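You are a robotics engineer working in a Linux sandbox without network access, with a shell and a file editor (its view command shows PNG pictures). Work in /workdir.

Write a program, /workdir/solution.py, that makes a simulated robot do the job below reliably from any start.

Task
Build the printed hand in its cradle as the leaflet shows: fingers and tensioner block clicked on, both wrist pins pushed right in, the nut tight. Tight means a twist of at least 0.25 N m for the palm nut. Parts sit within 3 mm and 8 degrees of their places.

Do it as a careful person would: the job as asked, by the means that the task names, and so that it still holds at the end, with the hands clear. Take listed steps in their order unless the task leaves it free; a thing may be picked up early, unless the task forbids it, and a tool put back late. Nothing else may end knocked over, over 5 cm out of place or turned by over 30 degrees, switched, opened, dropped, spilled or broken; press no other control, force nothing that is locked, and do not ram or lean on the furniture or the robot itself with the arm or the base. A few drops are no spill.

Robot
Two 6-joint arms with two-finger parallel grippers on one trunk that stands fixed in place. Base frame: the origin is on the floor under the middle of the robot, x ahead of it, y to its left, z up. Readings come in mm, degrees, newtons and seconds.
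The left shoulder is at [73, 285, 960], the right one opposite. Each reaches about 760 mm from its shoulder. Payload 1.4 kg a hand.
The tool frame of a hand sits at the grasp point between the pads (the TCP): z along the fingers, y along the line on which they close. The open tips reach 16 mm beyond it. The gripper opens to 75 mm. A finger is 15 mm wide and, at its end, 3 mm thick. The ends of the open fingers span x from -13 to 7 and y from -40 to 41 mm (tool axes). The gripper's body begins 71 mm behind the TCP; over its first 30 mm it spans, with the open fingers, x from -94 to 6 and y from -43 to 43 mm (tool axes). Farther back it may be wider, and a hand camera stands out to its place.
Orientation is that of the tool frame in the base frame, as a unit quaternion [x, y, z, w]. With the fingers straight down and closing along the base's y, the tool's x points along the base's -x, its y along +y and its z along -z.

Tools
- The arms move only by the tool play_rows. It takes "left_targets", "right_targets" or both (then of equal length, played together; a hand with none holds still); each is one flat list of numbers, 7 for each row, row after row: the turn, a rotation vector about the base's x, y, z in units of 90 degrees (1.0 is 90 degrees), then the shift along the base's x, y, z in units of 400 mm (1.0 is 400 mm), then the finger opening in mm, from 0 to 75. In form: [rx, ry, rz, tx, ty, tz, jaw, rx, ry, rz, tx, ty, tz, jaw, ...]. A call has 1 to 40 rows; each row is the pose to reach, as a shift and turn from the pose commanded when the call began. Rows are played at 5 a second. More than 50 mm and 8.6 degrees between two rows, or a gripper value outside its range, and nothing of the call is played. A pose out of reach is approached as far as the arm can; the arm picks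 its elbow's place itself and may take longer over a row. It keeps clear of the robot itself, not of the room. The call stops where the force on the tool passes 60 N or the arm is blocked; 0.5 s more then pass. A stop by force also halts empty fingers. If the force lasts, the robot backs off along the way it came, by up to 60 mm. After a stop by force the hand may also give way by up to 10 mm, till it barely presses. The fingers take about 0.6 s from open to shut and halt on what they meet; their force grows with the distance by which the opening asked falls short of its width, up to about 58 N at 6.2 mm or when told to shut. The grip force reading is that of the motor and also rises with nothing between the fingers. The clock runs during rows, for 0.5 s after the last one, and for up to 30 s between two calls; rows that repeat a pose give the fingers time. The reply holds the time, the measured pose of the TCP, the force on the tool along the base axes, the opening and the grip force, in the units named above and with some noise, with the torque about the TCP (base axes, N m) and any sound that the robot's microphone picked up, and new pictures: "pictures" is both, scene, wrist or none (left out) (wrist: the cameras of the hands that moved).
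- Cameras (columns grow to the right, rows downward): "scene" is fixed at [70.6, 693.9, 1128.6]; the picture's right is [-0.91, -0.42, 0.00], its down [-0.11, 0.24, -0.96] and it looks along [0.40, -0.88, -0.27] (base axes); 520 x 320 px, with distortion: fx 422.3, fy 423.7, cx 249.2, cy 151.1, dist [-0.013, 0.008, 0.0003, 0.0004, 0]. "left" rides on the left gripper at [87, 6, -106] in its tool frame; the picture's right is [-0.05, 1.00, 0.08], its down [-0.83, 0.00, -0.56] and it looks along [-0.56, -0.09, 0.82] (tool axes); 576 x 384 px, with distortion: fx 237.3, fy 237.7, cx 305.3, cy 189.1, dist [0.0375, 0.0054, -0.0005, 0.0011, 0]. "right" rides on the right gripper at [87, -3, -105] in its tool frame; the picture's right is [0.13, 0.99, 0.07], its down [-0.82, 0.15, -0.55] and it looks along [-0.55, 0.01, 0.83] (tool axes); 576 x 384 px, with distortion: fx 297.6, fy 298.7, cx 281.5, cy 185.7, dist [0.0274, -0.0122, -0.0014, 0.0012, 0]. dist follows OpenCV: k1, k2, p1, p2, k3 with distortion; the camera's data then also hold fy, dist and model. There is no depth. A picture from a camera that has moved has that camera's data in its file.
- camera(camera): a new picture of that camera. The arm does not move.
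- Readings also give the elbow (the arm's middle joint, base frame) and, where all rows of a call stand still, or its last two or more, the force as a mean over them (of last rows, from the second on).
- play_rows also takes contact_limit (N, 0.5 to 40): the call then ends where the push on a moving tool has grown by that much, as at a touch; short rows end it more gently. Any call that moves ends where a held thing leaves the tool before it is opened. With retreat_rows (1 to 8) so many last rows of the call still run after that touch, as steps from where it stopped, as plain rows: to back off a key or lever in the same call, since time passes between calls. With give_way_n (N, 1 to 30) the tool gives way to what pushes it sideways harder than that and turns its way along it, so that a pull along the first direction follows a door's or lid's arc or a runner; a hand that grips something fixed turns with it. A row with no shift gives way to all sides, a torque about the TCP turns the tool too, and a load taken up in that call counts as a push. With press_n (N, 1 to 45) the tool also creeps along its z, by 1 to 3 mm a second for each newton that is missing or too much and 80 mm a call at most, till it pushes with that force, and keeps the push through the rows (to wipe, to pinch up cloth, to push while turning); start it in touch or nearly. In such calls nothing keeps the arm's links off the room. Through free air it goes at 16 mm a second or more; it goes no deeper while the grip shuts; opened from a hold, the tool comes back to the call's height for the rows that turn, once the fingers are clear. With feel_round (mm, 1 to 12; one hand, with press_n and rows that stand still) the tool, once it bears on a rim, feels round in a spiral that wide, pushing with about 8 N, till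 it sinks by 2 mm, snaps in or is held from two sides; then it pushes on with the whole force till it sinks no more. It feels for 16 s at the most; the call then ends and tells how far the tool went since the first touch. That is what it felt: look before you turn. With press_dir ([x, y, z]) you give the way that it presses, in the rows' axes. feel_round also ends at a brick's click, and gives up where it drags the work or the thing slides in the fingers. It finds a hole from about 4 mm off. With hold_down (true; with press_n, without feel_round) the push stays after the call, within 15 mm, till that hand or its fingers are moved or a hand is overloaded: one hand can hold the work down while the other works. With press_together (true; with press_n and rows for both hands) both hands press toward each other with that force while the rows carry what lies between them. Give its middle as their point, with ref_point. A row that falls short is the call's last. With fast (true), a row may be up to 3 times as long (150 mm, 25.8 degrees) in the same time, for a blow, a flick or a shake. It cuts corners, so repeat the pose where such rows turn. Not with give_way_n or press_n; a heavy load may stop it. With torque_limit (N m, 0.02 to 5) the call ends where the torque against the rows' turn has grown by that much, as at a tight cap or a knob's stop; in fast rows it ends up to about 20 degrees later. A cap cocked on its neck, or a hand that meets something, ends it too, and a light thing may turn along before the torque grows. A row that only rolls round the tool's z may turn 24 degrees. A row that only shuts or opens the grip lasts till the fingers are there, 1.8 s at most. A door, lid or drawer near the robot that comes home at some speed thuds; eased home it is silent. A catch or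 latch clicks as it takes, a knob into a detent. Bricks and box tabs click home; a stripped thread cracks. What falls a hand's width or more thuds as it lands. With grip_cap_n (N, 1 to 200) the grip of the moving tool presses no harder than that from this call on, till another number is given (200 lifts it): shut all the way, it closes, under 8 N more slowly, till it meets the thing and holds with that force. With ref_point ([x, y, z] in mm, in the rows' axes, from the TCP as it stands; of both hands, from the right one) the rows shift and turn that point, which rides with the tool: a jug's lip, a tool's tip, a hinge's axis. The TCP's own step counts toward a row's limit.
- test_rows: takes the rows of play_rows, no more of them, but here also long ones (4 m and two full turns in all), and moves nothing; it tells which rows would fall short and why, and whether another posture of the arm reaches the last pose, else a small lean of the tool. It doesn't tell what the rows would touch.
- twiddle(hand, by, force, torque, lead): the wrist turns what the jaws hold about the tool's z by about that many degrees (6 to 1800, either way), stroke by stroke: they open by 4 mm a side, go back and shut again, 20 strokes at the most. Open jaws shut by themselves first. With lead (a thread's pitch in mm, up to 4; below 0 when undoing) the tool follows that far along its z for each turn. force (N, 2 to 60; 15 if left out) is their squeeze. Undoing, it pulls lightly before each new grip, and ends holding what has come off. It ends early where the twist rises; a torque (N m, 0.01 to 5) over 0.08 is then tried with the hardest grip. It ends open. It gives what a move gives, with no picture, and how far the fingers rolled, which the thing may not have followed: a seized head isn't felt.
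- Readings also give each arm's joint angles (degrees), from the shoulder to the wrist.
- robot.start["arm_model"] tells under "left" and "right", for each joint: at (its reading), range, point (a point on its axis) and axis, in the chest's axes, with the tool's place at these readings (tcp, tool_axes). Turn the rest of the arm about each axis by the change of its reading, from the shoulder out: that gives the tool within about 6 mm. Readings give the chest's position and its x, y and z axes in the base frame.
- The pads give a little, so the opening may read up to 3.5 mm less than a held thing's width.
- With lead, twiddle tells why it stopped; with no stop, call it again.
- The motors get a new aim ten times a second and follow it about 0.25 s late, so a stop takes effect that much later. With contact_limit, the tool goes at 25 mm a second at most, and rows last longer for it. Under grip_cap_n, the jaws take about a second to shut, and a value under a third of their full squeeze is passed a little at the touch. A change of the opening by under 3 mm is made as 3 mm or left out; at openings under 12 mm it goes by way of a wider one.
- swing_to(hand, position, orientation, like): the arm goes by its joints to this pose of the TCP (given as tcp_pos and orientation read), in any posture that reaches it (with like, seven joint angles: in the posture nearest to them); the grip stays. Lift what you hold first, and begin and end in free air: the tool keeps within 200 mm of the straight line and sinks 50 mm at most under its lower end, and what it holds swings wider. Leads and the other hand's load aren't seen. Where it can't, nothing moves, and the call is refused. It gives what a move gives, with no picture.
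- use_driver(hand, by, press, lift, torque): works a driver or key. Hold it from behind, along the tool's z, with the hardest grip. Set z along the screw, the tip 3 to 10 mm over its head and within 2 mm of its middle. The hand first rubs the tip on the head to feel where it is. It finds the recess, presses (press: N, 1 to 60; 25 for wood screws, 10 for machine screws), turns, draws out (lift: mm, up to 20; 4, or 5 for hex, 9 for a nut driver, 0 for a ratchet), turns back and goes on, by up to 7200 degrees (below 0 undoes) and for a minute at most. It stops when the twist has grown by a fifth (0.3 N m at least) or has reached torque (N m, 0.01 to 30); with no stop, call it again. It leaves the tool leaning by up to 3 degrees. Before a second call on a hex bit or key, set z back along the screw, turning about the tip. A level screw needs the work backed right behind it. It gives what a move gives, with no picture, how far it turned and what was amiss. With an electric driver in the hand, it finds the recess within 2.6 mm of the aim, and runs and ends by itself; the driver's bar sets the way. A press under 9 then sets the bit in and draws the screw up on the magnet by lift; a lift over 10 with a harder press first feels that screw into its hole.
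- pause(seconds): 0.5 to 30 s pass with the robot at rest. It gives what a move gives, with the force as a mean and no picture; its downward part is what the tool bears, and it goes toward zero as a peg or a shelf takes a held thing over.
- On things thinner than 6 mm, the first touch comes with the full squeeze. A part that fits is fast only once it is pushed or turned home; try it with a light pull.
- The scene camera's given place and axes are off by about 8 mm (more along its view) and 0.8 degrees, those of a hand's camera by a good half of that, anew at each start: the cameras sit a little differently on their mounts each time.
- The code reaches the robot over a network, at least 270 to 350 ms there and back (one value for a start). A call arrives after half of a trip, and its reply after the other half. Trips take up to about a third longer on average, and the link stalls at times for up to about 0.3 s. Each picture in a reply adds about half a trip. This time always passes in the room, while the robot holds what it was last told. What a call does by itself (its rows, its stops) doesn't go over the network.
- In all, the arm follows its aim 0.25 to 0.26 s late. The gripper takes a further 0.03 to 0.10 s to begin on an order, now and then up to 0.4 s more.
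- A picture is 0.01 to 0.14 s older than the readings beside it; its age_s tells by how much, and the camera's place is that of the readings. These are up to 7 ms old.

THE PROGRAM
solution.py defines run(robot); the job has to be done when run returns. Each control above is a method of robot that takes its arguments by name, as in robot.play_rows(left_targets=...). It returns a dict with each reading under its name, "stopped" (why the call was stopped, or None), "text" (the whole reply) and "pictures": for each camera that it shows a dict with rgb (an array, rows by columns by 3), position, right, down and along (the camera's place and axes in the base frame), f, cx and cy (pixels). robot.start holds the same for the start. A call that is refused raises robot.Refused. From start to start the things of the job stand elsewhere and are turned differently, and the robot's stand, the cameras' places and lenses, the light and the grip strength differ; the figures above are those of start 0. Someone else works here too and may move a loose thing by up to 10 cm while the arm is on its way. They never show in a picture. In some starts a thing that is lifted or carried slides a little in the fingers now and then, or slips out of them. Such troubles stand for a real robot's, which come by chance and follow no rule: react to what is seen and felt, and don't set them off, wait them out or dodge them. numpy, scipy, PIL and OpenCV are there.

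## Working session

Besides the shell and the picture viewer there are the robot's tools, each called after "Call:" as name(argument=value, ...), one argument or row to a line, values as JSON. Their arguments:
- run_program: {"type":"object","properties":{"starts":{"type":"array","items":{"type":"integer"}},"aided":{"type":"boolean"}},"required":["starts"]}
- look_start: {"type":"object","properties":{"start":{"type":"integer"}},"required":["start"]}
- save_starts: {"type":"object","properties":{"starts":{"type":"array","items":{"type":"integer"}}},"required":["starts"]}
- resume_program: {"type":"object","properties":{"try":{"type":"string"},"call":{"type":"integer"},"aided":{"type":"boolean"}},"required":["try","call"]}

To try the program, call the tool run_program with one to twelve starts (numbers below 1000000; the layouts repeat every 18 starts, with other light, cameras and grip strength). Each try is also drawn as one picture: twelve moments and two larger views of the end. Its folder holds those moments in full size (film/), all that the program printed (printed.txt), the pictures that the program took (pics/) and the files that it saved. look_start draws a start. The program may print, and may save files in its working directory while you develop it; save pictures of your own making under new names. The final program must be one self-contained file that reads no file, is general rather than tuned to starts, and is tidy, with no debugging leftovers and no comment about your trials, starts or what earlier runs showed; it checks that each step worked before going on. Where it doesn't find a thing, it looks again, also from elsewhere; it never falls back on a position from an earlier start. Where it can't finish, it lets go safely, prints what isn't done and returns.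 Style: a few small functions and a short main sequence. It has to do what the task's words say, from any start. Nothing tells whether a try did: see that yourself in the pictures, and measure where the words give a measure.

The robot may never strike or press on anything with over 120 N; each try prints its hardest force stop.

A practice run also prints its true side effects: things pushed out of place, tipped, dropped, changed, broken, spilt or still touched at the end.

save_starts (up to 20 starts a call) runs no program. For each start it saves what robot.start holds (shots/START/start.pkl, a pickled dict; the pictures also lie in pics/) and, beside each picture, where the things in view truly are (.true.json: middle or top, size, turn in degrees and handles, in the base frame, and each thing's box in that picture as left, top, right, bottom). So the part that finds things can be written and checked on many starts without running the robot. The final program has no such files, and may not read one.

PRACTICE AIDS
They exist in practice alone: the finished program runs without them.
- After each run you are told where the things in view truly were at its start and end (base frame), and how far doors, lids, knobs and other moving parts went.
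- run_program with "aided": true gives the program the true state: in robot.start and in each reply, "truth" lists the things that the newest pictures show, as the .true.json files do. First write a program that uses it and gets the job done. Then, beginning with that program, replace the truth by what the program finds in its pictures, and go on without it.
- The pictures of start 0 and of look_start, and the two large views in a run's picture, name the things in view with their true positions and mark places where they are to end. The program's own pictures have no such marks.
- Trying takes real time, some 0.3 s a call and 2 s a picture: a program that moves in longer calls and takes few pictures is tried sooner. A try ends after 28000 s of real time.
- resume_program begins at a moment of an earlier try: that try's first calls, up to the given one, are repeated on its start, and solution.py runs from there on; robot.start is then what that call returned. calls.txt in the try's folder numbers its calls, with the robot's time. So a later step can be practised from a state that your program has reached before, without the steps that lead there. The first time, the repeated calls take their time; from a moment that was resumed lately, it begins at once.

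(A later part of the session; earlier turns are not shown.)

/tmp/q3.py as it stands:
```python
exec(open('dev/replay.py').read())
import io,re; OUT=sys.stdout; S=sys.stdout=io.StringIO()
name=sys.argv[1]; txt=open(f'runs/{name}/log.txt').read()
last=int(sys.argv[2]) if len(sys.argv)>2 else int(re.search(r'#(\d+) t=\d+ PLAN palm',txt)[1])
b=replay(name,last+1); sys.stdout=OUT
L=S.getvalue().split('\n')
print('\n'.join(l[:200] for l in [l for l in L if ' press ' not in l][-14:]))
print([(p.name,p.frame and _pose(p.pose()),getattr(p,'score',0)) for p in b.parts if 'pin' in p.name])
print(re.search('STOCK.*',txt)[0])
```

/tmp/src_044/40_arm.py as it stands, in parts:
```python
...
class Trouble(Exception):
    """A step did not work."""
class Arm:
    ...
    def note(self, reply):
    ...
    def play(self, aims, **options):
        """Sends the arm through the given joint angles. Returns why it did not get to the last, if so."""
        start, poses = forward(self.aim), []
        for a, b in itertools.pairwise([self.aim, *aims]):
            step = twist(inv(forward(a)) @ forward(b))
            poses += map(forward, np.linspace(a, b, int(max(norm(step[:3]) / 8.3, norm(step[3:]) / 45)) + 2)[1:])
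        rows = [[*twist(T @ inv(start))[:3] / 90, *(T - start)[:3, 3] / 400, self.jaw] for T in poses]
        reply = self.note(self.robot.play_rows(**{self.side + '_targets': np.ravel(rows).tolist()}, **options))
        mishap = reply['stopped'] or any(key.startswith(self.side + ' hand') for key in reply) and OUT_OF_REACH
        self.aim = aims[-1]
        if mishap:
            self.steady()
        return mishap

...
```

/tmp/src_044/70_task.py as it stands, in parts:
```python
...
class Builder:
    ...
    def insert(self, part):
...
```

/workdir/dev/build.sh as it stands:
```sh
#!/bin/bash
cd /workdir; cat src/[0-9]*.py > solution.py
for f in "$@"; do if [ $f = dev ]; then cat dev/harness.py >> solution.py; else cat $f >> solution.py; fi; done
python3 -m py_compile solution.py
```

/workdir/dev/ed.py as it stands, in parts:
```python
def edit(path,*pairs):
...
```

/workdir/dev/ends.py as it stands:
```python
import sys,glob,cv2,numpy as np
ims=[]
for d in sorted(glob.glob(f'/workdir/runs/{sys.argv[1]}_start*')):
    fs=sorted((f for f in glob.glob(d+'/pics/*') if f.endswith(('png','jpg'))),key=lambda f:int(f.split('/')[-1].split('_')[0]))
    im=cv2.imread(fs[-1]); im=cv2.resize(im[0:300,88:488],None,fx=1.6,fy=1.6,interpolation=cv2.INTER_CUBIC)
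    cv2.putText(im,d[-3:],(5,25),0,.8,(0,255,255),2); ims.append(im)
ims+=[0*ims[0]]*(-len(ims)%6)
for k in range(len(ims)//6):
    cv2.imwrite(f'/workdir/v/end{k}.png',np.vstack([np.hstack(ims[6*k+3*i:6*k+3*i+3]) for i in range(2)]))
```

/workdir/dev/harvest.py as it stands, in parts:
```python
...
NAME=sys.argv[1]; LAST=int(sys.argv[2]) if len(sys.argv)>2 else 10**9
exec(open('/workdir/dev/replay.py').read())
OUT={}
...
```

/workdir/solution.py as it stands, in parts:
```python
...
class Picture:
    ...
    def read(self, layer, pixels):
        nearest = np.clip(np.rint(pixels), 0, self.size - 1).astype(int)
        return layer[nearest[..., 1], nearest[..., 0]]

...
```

View /workdir/v/end0.png

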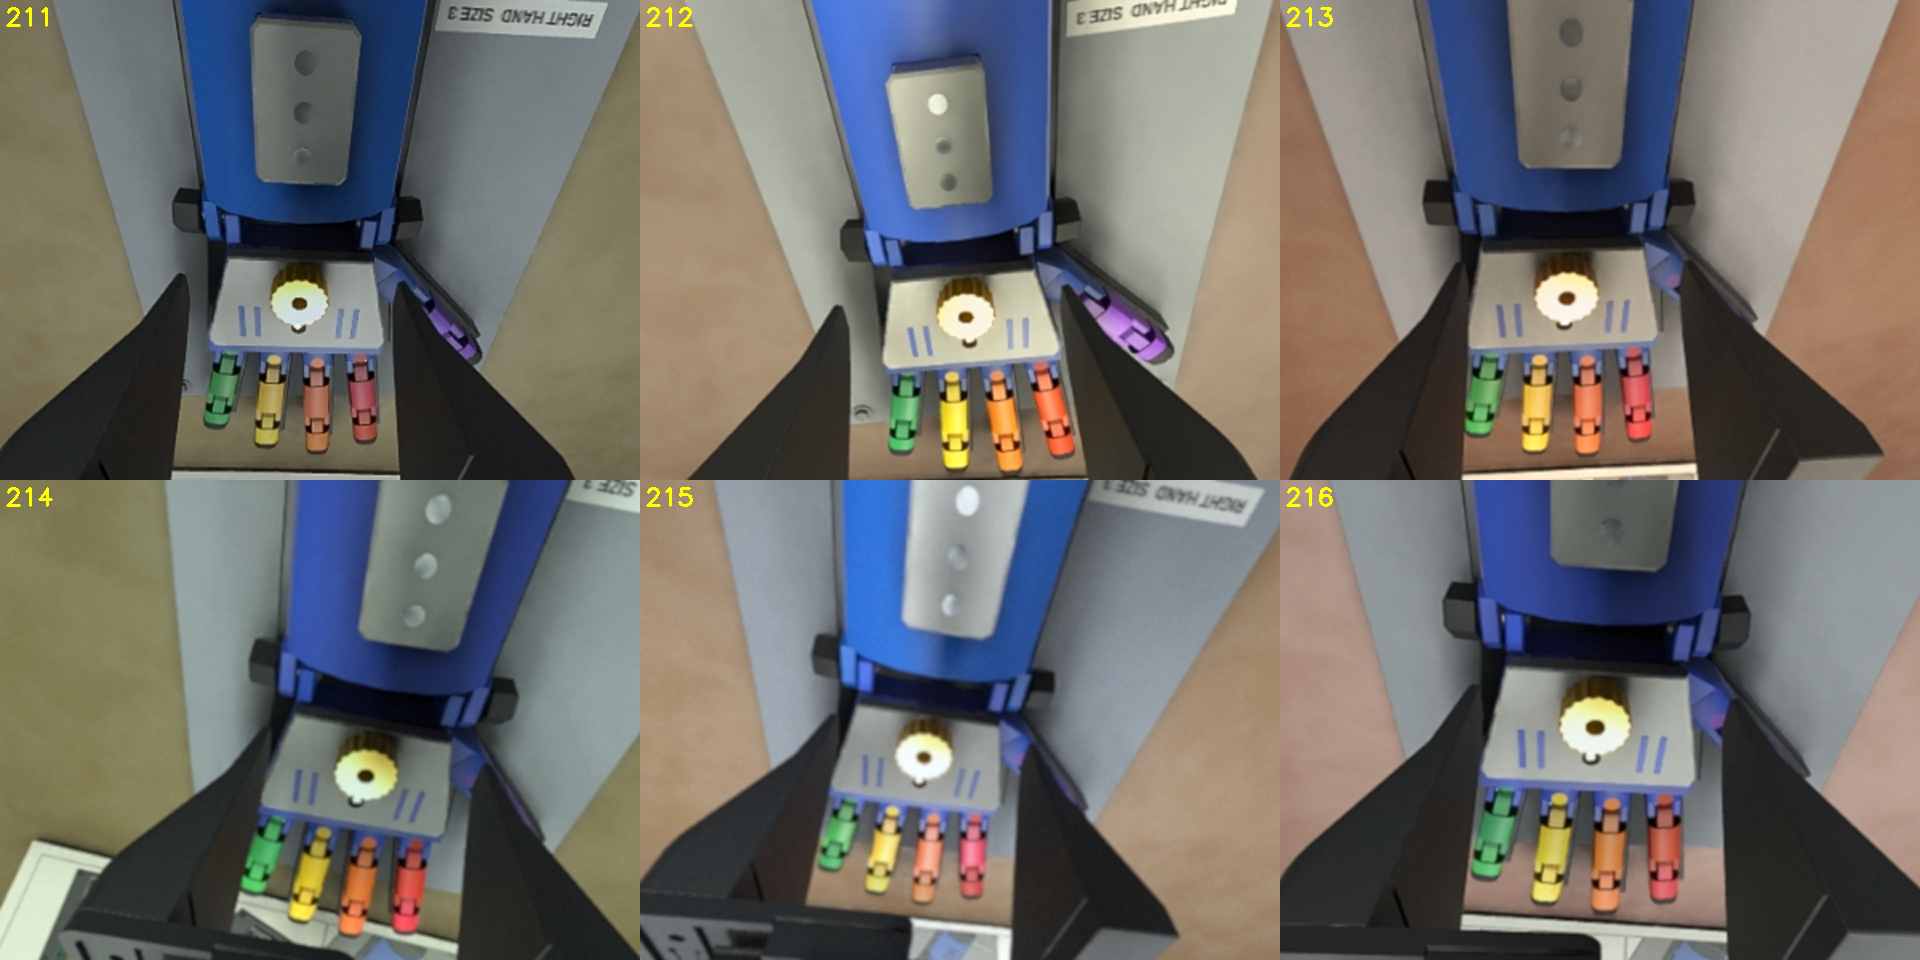

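View /workdir/v/end1.png

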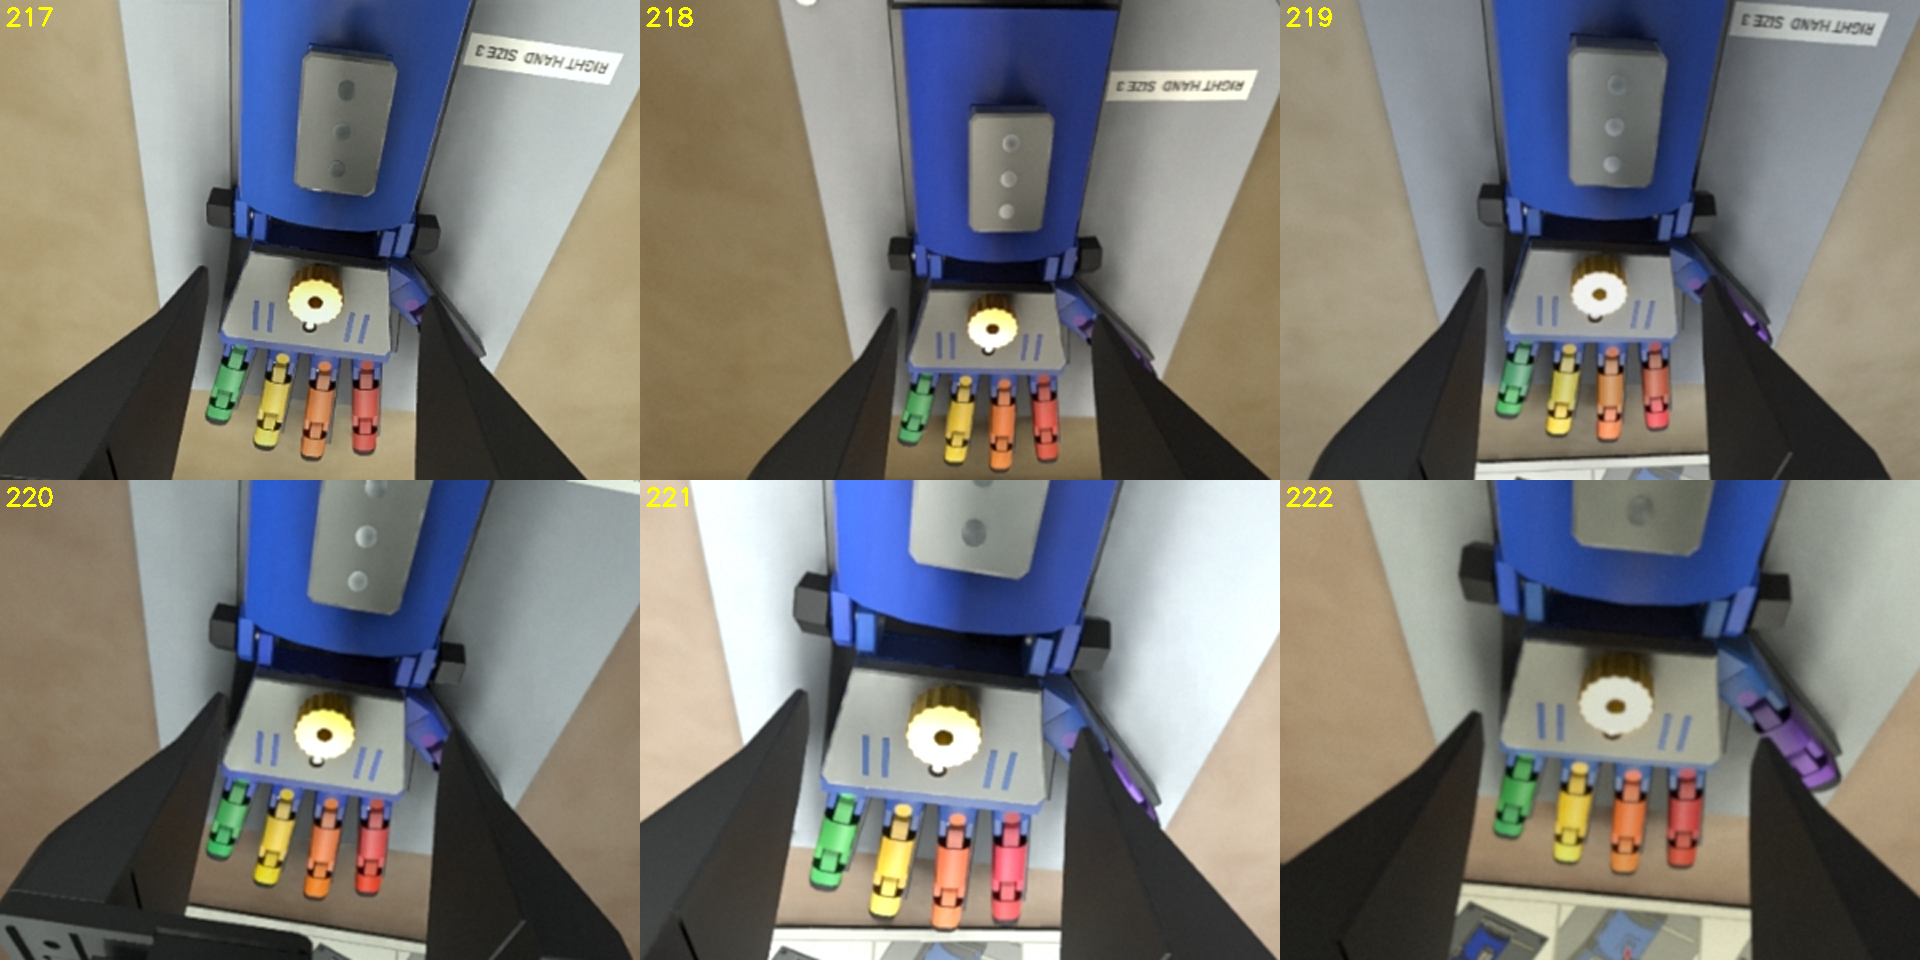

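```bash
cd /workdir; echo; grep -B8 -A10 "the grip missed" runs/044_start218/log.txt | cut -c1-260; echo; grep -B6 -A22 "the grip missed" runs/044_start216/log.txt | cut -c1-200; echo; grep -h "stopped\|thud\|left the" runs/044_*/log.txt | cut -c1-230
```

```text
  #817 WIND 0.07 z=34.3 2:9/2 7:4/1 7:5/1 7:7/1 7:6/1 4:8/1
  #833 WIND 0.08 z=33.2 2:6/2 7:6/2 7:8/2 7:8/2 7:1/1 4:4/2
  #850 WIND 0.08 z=32.5 2:7/1 7:3/1 7:9/1 7:8/2 7:4/1 4:2/1
  #863 WIND 0.57 z=32.0 2:3/1 7:45/1 2:68/1
  #864 FAST nut True real=2353
#864 t=195 PLAN cuff at [463 -99 747 104 0] right cost 2 w 13 lean 12  
  #866 confirm True e=0.69 c=0.85 lat 1.3 ray -1.1 rot 0.6 
  #869 confirm True e=0.73 c=0.88 lat 0.8 ray -0.8 rot 0.3 
cuff: the grip missed
  #875 confirm True e=0.70 c=0.85 lat 0.4 ray -3.4 rot 0.5 
  #875 find cuff 1v 0.51 [463 -99 747 104 1] 
  #878 SEAT 0 e=0.54 st=0.00 [0.3 -0.6 -1.0 -0.3 -0.1 1.2]
#878 t=203 PLAN cuff at [463 -99 747 104 0] right cost 9 w 13 lean -7  
  #881 confirm True e=0.74 c=0.84 lat 2.6 ray -0.7 rot 1.5 
  #884 confirm True e=0.68 c=0.78 lat 1.9 ray -4.0 rot 1.6 
  #891 hold w=12.2 e=0.78 c=0.82 lat 1.3 ray -0.1 rot 0.3 [-0.2 -0.1 0.2 -0.6 -0.3 -1.0] 
  #894 hold w=12.2 e=0.71 c=0.77 lat 0.4 ray 0.1 rot 0.3 [-0.0 -0.3 0.3 -0.7 -0.4 -1.1] 
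  #896 hold w=12.2 e=0.75 c=0.77 lat 0.2 ray -0.2 rot 0.2 [-0.1 -0.2 0.3 -0.7 -0.4 -1.1] 
  #908 hold w=12.2 e=0.71 c=0.79 lat 0.5 ray -1.9 rot 1.2 [-0.1 0.1 0.2 -0.6 -0.4 -1.3] 

      #483 press 22 [-0 0 18] [0.13 0.26 -0.02] [-0.2 1.0 0.0 6.6 1.6 4.9] SNAP
  #488 RESULT red tip e=0.74 c=0.77 lat 1.6 ray -2.7 rot 2.5 [0.1 0.2 -0.6 0.5 0.5 0.0] 
  #488 FAST red tip True real=1164
#488 t=110 PLAN purple tip at [622 -176 743 -103 1] right cost 42 w 16 lean 18 slack[24 0 34] relay [379 -89 744 135 0]
  #490 confirm True e=0.54 c=0.40 lat 0.6 ray -0.2 rot 0.9 
  #493 confirm True e=0.52 c=0.17 lat 0.5 ray 0.1 rot 1.1 
purple tip: the grip missed
  #501 confirm True e=0.55 c=0.36 lat 1.6 ray -0.3 rot 3.6 
  #501 find purple tip 1v 0.00 NOT FOUND 
  #507 find purple tip 3v 0.35 [624 -175 743 -105 0] 
  #509 SEAT 0 e=0.61 st=0.00 [0.2 -0.3 -0.2 -0.5 0.1 1.5]
#509 t=118 PLAN purple tip at [624 -175 743 -106 0] right cost 6 w 0 lean 10  relay [617 -136 743 -106 0]
  #511 confirm True e=0.51 c=0.73 lat 0.4 ray -0.4 rot 1.0 
  #514 confirm True e=0.51 c=0.77 lat 0.1 ray -0.1 rot 0.1 
#521 t=120 PLAN purple tip at [618 -139 743 -106 0] right cost 8 w 40 lean 30  relay [357 -103 743 15 0]
  #523 confirm True e=0.63 c=0.70 lat 1.8 ray 3.7 rot 3.1 
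  #526 confirm True e=0.57 c=0.70 lat 0.1 ray 0.6 rot 0.4 
  #534 hold w=39.8 e=0.58 c=0.47 lat 1.0 ray 0.2 rot 1.0 [-0.4 1.0 0.4 0.3 0.0 -0.4] 
  #537 hold w=39.8 e=0.56 c=0.52 lat 0.1 ray 0.8 rot 3.9 [-0.5 4.1 -0.5 -0.3 0.0 -0.5] 
#541 t=124 PLAN purple tip at [357 -103 744 15 0] right cost 2 w 16 lean 12  
  #544 confirm True e=0.77 c=0.53 lat 2.2 ray -0.8 rot 1.4 
  #547 confirm True e=0.75 c=0.52 lat 0.6 ray 0.9 rot 0.8 
  #551 hold w=15.9 e=0.72 c=0.41 lat 0.3 ray 1.2 rot 1.5 [-0.1 1.0 0.3 -0.9 -0.0 -0.8] 
  #553 hold w=15.6 e=0.60 c=0.56 lat 0.4 ray 0.3 rot 1.5 [-0.8 1.3 1.0 -1.0 -0.4 -0.7] 
  #555 hold w=15.6 e=0.56 c=0.59 lat 0.1 ray -0.2 rot 0.9 [-0.6 1.4 1.4 -1.0 -0.5 -0.7] 
  #561 hold w=15.6 e=0.60 c=0.72 lat 0.6 ray 0.8 rot 2.2 [-1.0 1.5 1.1 -1.0 -0.4 -0.6] 
  #561 LOWER purple tip [0.3 0.7 -0.5 -0.4 0.1 1.2] base [-0.1 0.6 -0.1 0.5 0.1 0.3]
      #562 press 12 [-0 -0 11] [-0.07 0.19 0.03] [-0.4 -0.0 0.1 -0.1 1.6 2.5] 
      #563 press 22 [-1 -0 16] [0.00 0.21 0.01] [-0.4 0.0 0.2 1.9 1.1 3.5] 

    #575 play_rows F=[-2.4, -0.9, 3.8] w=54.7 heard: snap | stopped in row 4 (right hand): the force on the tool passed its limit at 72 N (the readings are from after the stop); the commanded pose is now the measured one
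```

```bash
cd /workdir && dev/build.sh && wc solution.py && sed -n 1,30p solution.py && grep -n -i "open(\|pickle\|truth\|debug\|trial\|print(\|TODO\|import " solution.py; echo; grep -n "#" solution.py | grep -v "^[0-9]*:# ----" | cut -c1-170; awk 'length>130' solution.py | wc -l; python3 - <<'E'
import ast,re,collections
src=open('/workdir/solution.py').read(); t=ast.parse(src)
names=collections.Counter(re.findall(r'[A-Za-z_]\w*',src))
print('unused', [n.name for n in ast.walk(t) if isinstance(n,(ast.FunctionDef,ast.ClassDef)) and names[n.name]<2], [n.id for n in ast.walk(t) if isinstance(n,ast.Name) and names[n.id]<2 and isinstance(n.ctx,ast.Store)], [n.attr for n in ast.walk(t) if isinstance(n,ast.Attribute) and names[n.attr]<2 and isinstance(n.ctx,ast.Store)])
F=sorted(((n.end_lineno-n.lineno+1,n.name) for n in ast.walk(t) if isinstance(n,ast.FunctionDef)),reverse=True); print(len(F),F[:8])
E
```

```text
  1924  12332 100293 solution.py
"""Builds the printed hand in its cradle.

Every part is known as a set of convex solids. The hand cameras find the parts by fitting the
edges of these models, which also calibrates the arms, and guide each part into its place.
Lengths are in mm, angles in degrees, poses are 4 x 4 matrices.
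"""
import collections
import contextlib
import functools
import itertools

import cv2
import numpy as np
from numpy.linalg import inv, norm
from scipy import sparse
from scipy.sparse.linalg import spsolve
from scipy.spatial import ConvexHull
from scipy.spatial.transform import Rotation


# ---------------------------------------------------------------- poses

X, Y, Z = np.eye(3)


def pose(turn=(0, 0, 0), shift=(0, 0, 0)):
    T = np.eye(4)
    T[:3, :3] = cv2.Rodrigues(np.radians(np.array(turn, float)))[0]
    T[:3, 3] = shift
    return T
7:import collections
8:import contextlib
9:import functools
10:import itertools
12:import cv2
13:import numpy as np
14:from numpy.linalg import inv, norm
15:from scipy import sparse
16:from scipy.sparse.linalg import spsolve
17:from scipy.spatial import ConvexHull
18:from scipy.spatial.transform import Rotation
1762:        world, outs, trials = self.world, np.arange(-2.5, 11, 0.25), []
1766:            trials.append(view.agreement(pin.shape, seen, world.open_edges(view, pin, seen[14])[0], 0.3))
1767:        scores = np.max(trials, axis=0)
1873:        print(f'{part.name}: {trouble}')
1921:        print(f'Stopped: {trouble}.')
1924:    print('Not done: ' + ', '.join(undone) if undone else 'The hand is built.')

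196:# All parts of a kit grow or shrink together; these are the measures at scale 1. The hand's frame lies between
197:# the cradle's pegs, with x towards the fingers and y towards the thumb.
199:FINGERS = {  # knuckle, length of the link, of the tip, and of the cradle's rest
421:STIFFNESS = np.array([80, 80, 80, 10, 10, 10]) * np.pi / 180  # N m a degree
422:FRICTION = np.array([0.26, 0.29, 0.41, 0.33, 0.33, 0.24])  # how far a moving joint without load trails its aim
423:TAKE_UP = np.array([0.19, 0.08, 0.16, 0.5, 0.14, 0.12])  # the turn over which its friction changes sides
425:MOST_LEAD = 29  # with its aim turned farther from the hand, an arm counts as blocked
483:        self.heard, self.catches = '', 0  # a catch snaps as it takes, and pops as it lets go
678:# How far a pose may be off: turns about x, y and z, then shifts.
758:        self.stretch = ramp(q[2], 55, 20) ** 2  # the readings are least true with the elbow nearly straight
790:        self.blanks = []  # the spots where a close look did not find it
1047:FIRMLY, HARD = 45, 55  # how the fingertips press, in N
1048:# Where a fingertip can hold the hand down.
1065:        self.axes, self.rocks = [], 0  # what the pressing fingers have rocked about, and how far before it clicked on
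1070:    grips = [((20, 0, 9.5), Y, 16.4), ((17, 0, 9), Z, 18), ((end / 2 - 3.6, 0, 9), X, end + 7.3)]  # the first clears the fork
1086:        link.clicks = 12  # more would tip the palm, or pry an earlier link off
1374:# Where the fingers go for pictures of the table: bearing, distance and height from an arm's foot, roll and lean.
1381:RIGHT_IN = 1.6  # how far a wrist pin may stand out
1382:SNUG, TIGHT = 0.33, 0.45  # N m as read, with the joints' friction; the nut has to withstand the one thrice or the other once
1402:    # Looking
1515:        by_shape_alone = 0.45 if part.colour == 'white' else 0.62  # glare and shadow take a part's colour away
1544:    # Carrying
1675:    # Joining
1686:        steer = (self.true_place(part) - self.seat(part))[:3, 3] if 'pin' in part.name else 0 * way  # to the palm's hole
1717:    # Fastening
9
unused [] [] []
206 [(25, '__init__'), (22, 'fetch'), (22, 'approach'), (21, 'run'), (21, 'plan_relay'), (21, 'grasps'), (20, 'take_stock'), (20, 'kit')]
```

```bash
cd /workdir && grep -l Traceback runs/03[6-9]_*/log.txt runs/04*/log.txt; grep -h -i "refus" runs/0[34]*/log.txt | head -3 | cut -c1-200; for d in runs/044_start*; do echo "${d: -3} $(grep WIND $d/log.txt | tail -3 | awk '{printf "%s %s | ", $3,$4}') snaps $(grep -o 'heard: [a-z, ]*' $d/log.txt | grep -o snap | wc -l) pops $(grep -o 'heard: [a-z, ]*' $d/log.txt | grep -o pop | wc -l)  bar $(grep 'RESULT tendon' $d/log.txt | tail -1 | grep -o '\[.*\]')"; done
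```

```text
Refused: row 1 steps farther than a row can; nothing moved
211 0.07 z=33.3 | 0.06 z=32.7 | 0.45 z=32.0 |  snaps 11 pops 0  bar [-0.0 -0.1 -0.4 0.8 0.3 0.1]
212 0.08 z=33.9 | 0.12 z=32.8 | 0.47 z=32.4 |  snaps 11 pops 0  bar [-0.0 -0.1 -0.0 0.8 -0.1 0.1]
213 0.08 z=32.8 | 0.06 z=32.6 | 0.47 z=31.8 |  snaps 11 pops 0  bar [-0.0 0.2 -0.9 -0.8 -0.5 0.1]
214 0.35 z=31.9 | 0.41 z=31.8 | 0.42 z=31.3 |  snaps 11 pops 0  bar [-0.0 0.2 -1.1 -0.8 0.0 0.1]
215 0.09 z=33.1 | 0.08 z=32.7 | 0.56 z=32.1 |  snaps 11 pops 0  bar [-0.0 0.2 -0.0 -0.3 -0.0 0.1]
216 0.08 z=32.6 | 0.10 z=31.8 | 0.90 z=31.4 |  snaps 11 pops 0  bar [-0.1 -0.0 0.8 0.9 0.3 0.1]
217 0.08 z=33.3 | 0.08 z=33.0 | 0.59 z=32.3 |  snaps 12 pops 1  bar [0.0 0.0 0.5 -0.5 0.5 0.1]
218 0.08 z=33.2 | 0.08 z=32.5 | 0.57 z=32.0 |  snaps 11 pops 0  bar [0.0 0.2 0.3 -1.0 -0.2 0.1]
219 0.09 z=34.0 | 0.07 z=33.0 | 0.74 z=32.3 |  snaps 11 pops 0  bar [-0.0 -0.2 -0.3 1.0 -0.4 0.1]
220 0.36 z=31.9 | 0.42 z=31.5 | 0.41 z=31.7 |  snaps 11 pops 0  bar [0.1 -0.3 -0.8 0.4 0.5 0.1]
221 0.09 z=33.0 | 0.10 z=32.6 | 0.48 z=31.3 |  snaps 14 pops 3  bar [0.1 0.1 0.5 -0.7 -0.2 0.1]
222 0.06 z=33.4 | 0.07 z=32.5 | 0.81 z=31.9 |  snaps 11 pops 0  bar [0.0 0.3 -0.6 -0.8 -0.0 0.1]
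```

```bash
cd /workdir && grep -l -i "refus" runs/0[34]*/log.txt; python3 - <<'E'
import sys; sys.path.insert(0,'/workdir/dev'); from ed import edit
edit('src/40_arm.py',
("""        reply = self.note(self.robot.play_rows(**{self.side + '_targets': np.ravel(rows).tolist()}, **options))
""","""        try:
            reply = self.note(self.robot.play_rows(**{self.side + '_targets': np.ravel(rows).tolist()}, **options))
        except self.robot.Refused as refusal:
            raise Trouble(refusal) from None
"""))
s=open('src/70_task.py').read().replace('trials','fits'); open('src/70_task.py','w').write(s)
E
dev/build.sh dev && timeout 400 python3 /tmp/q3.py 044_start220 75 2>&1 | cut -c1-170; dev/build.sh && cp solution.py /tmp/sol_045.py && rm -rf /tmp/src_045 && cp -r src /tmp/src_045 && tail -3 solution.py && grep -n "fits" solution.py | cut -c1-150
```

```text
runs/031_start41/log.txt
runs/032_start46/log.txt
#41 t=38 PLAN palm at [307 -131 733 -24 0] right cost 2 w 14 lean 6  
  #43 confirm True e=0.61 c=0.75 lat 0.3 ray -0.8 rot 0.2 
  #46 confirm True e=0.65 c=0.61 lat 0.3 ray 0.2 rot 0.5 
  #52 hold w=12.4 e=0.68 c=0.54 lat 0.5 ray 0.5 rot 0.2 [-0.2 -0.0 -0.1 -1.5 -0.0 -0.6] 
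  #54 hold w=12.4 e=0.71 c=0.61 lat 0.1 ray 0.1 rot 0.1 [-0.1 -0.0 -0.2 -1.5 -0.1 -0.7] 
  #57 hold w=12.4 e=0.67 c=0.67 lat 0.1 ray -0.2 rot 0.3 [-0.1 0.0 -0.1 -1.4 -0.0 -0.7] 
  #63 hold w=12.4 e=0.64 c=0.68 lat 0.1 ray -0.2 rot 0.4 [-0.1 -0.1 -0.0 -1.4 -0.1 -0.7] 
  #63 LOWER palm [0.1 -0.1 -0.0 -0.1 0.2 1.6] base 
  #68 RESULT palm e=0.60 c=0.71 lat 1.4 ray -1.7 rot 0.6 [0.1 -0.4 -0.0 0.9 0.2 0.2] 
  #68 FAST palm True real=39
#68 t=41 PLAN green link at [539 -90 734 -72 0] right cost 4 w 49 lean 18  relay [401 -45 734 -60 0]
  #70 confirm True e=0.61 c=0.74 lat 0.2 ray 0.7 rot 1.3 
  #73 confirm True e=0.60 c=0.72 lat 0.1 ray 0.1 rot 3.1 

[('first wrist pin', '[249 -318 741 -99 0]', np.float64(0.4428538590323986)), ('second wrist pin', '[481 -542 741 94 0]', np.float64(0.39523271222909295))]
STOCK scale 0.928 level 733.3 [420 -349 752 -1 0] [664 -260 733 -4 0] 0.50 0.36 0.38 0.43 0.44 0.34 0.26 0.46 0.35 0.31 0.31 0.51 0.69 0.68 0.62 0.44 0.40 0.45
    builder.withdraw()
    undone = [part.name for part in builder.parts if not part.done]
    print('Not done: ' + ', '.join(undone) if undone else 'The hand is built.')
1765:        world, outs, fits = self.world, np.arange(-2.5, 11, 0.25), []
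1769:            fits.append(view.agreement(pin.shape, seen, world.open_edges(view, pin, seen[14])[0], 0.3))
1770:        scores = np.max(fits, axis=0)
```

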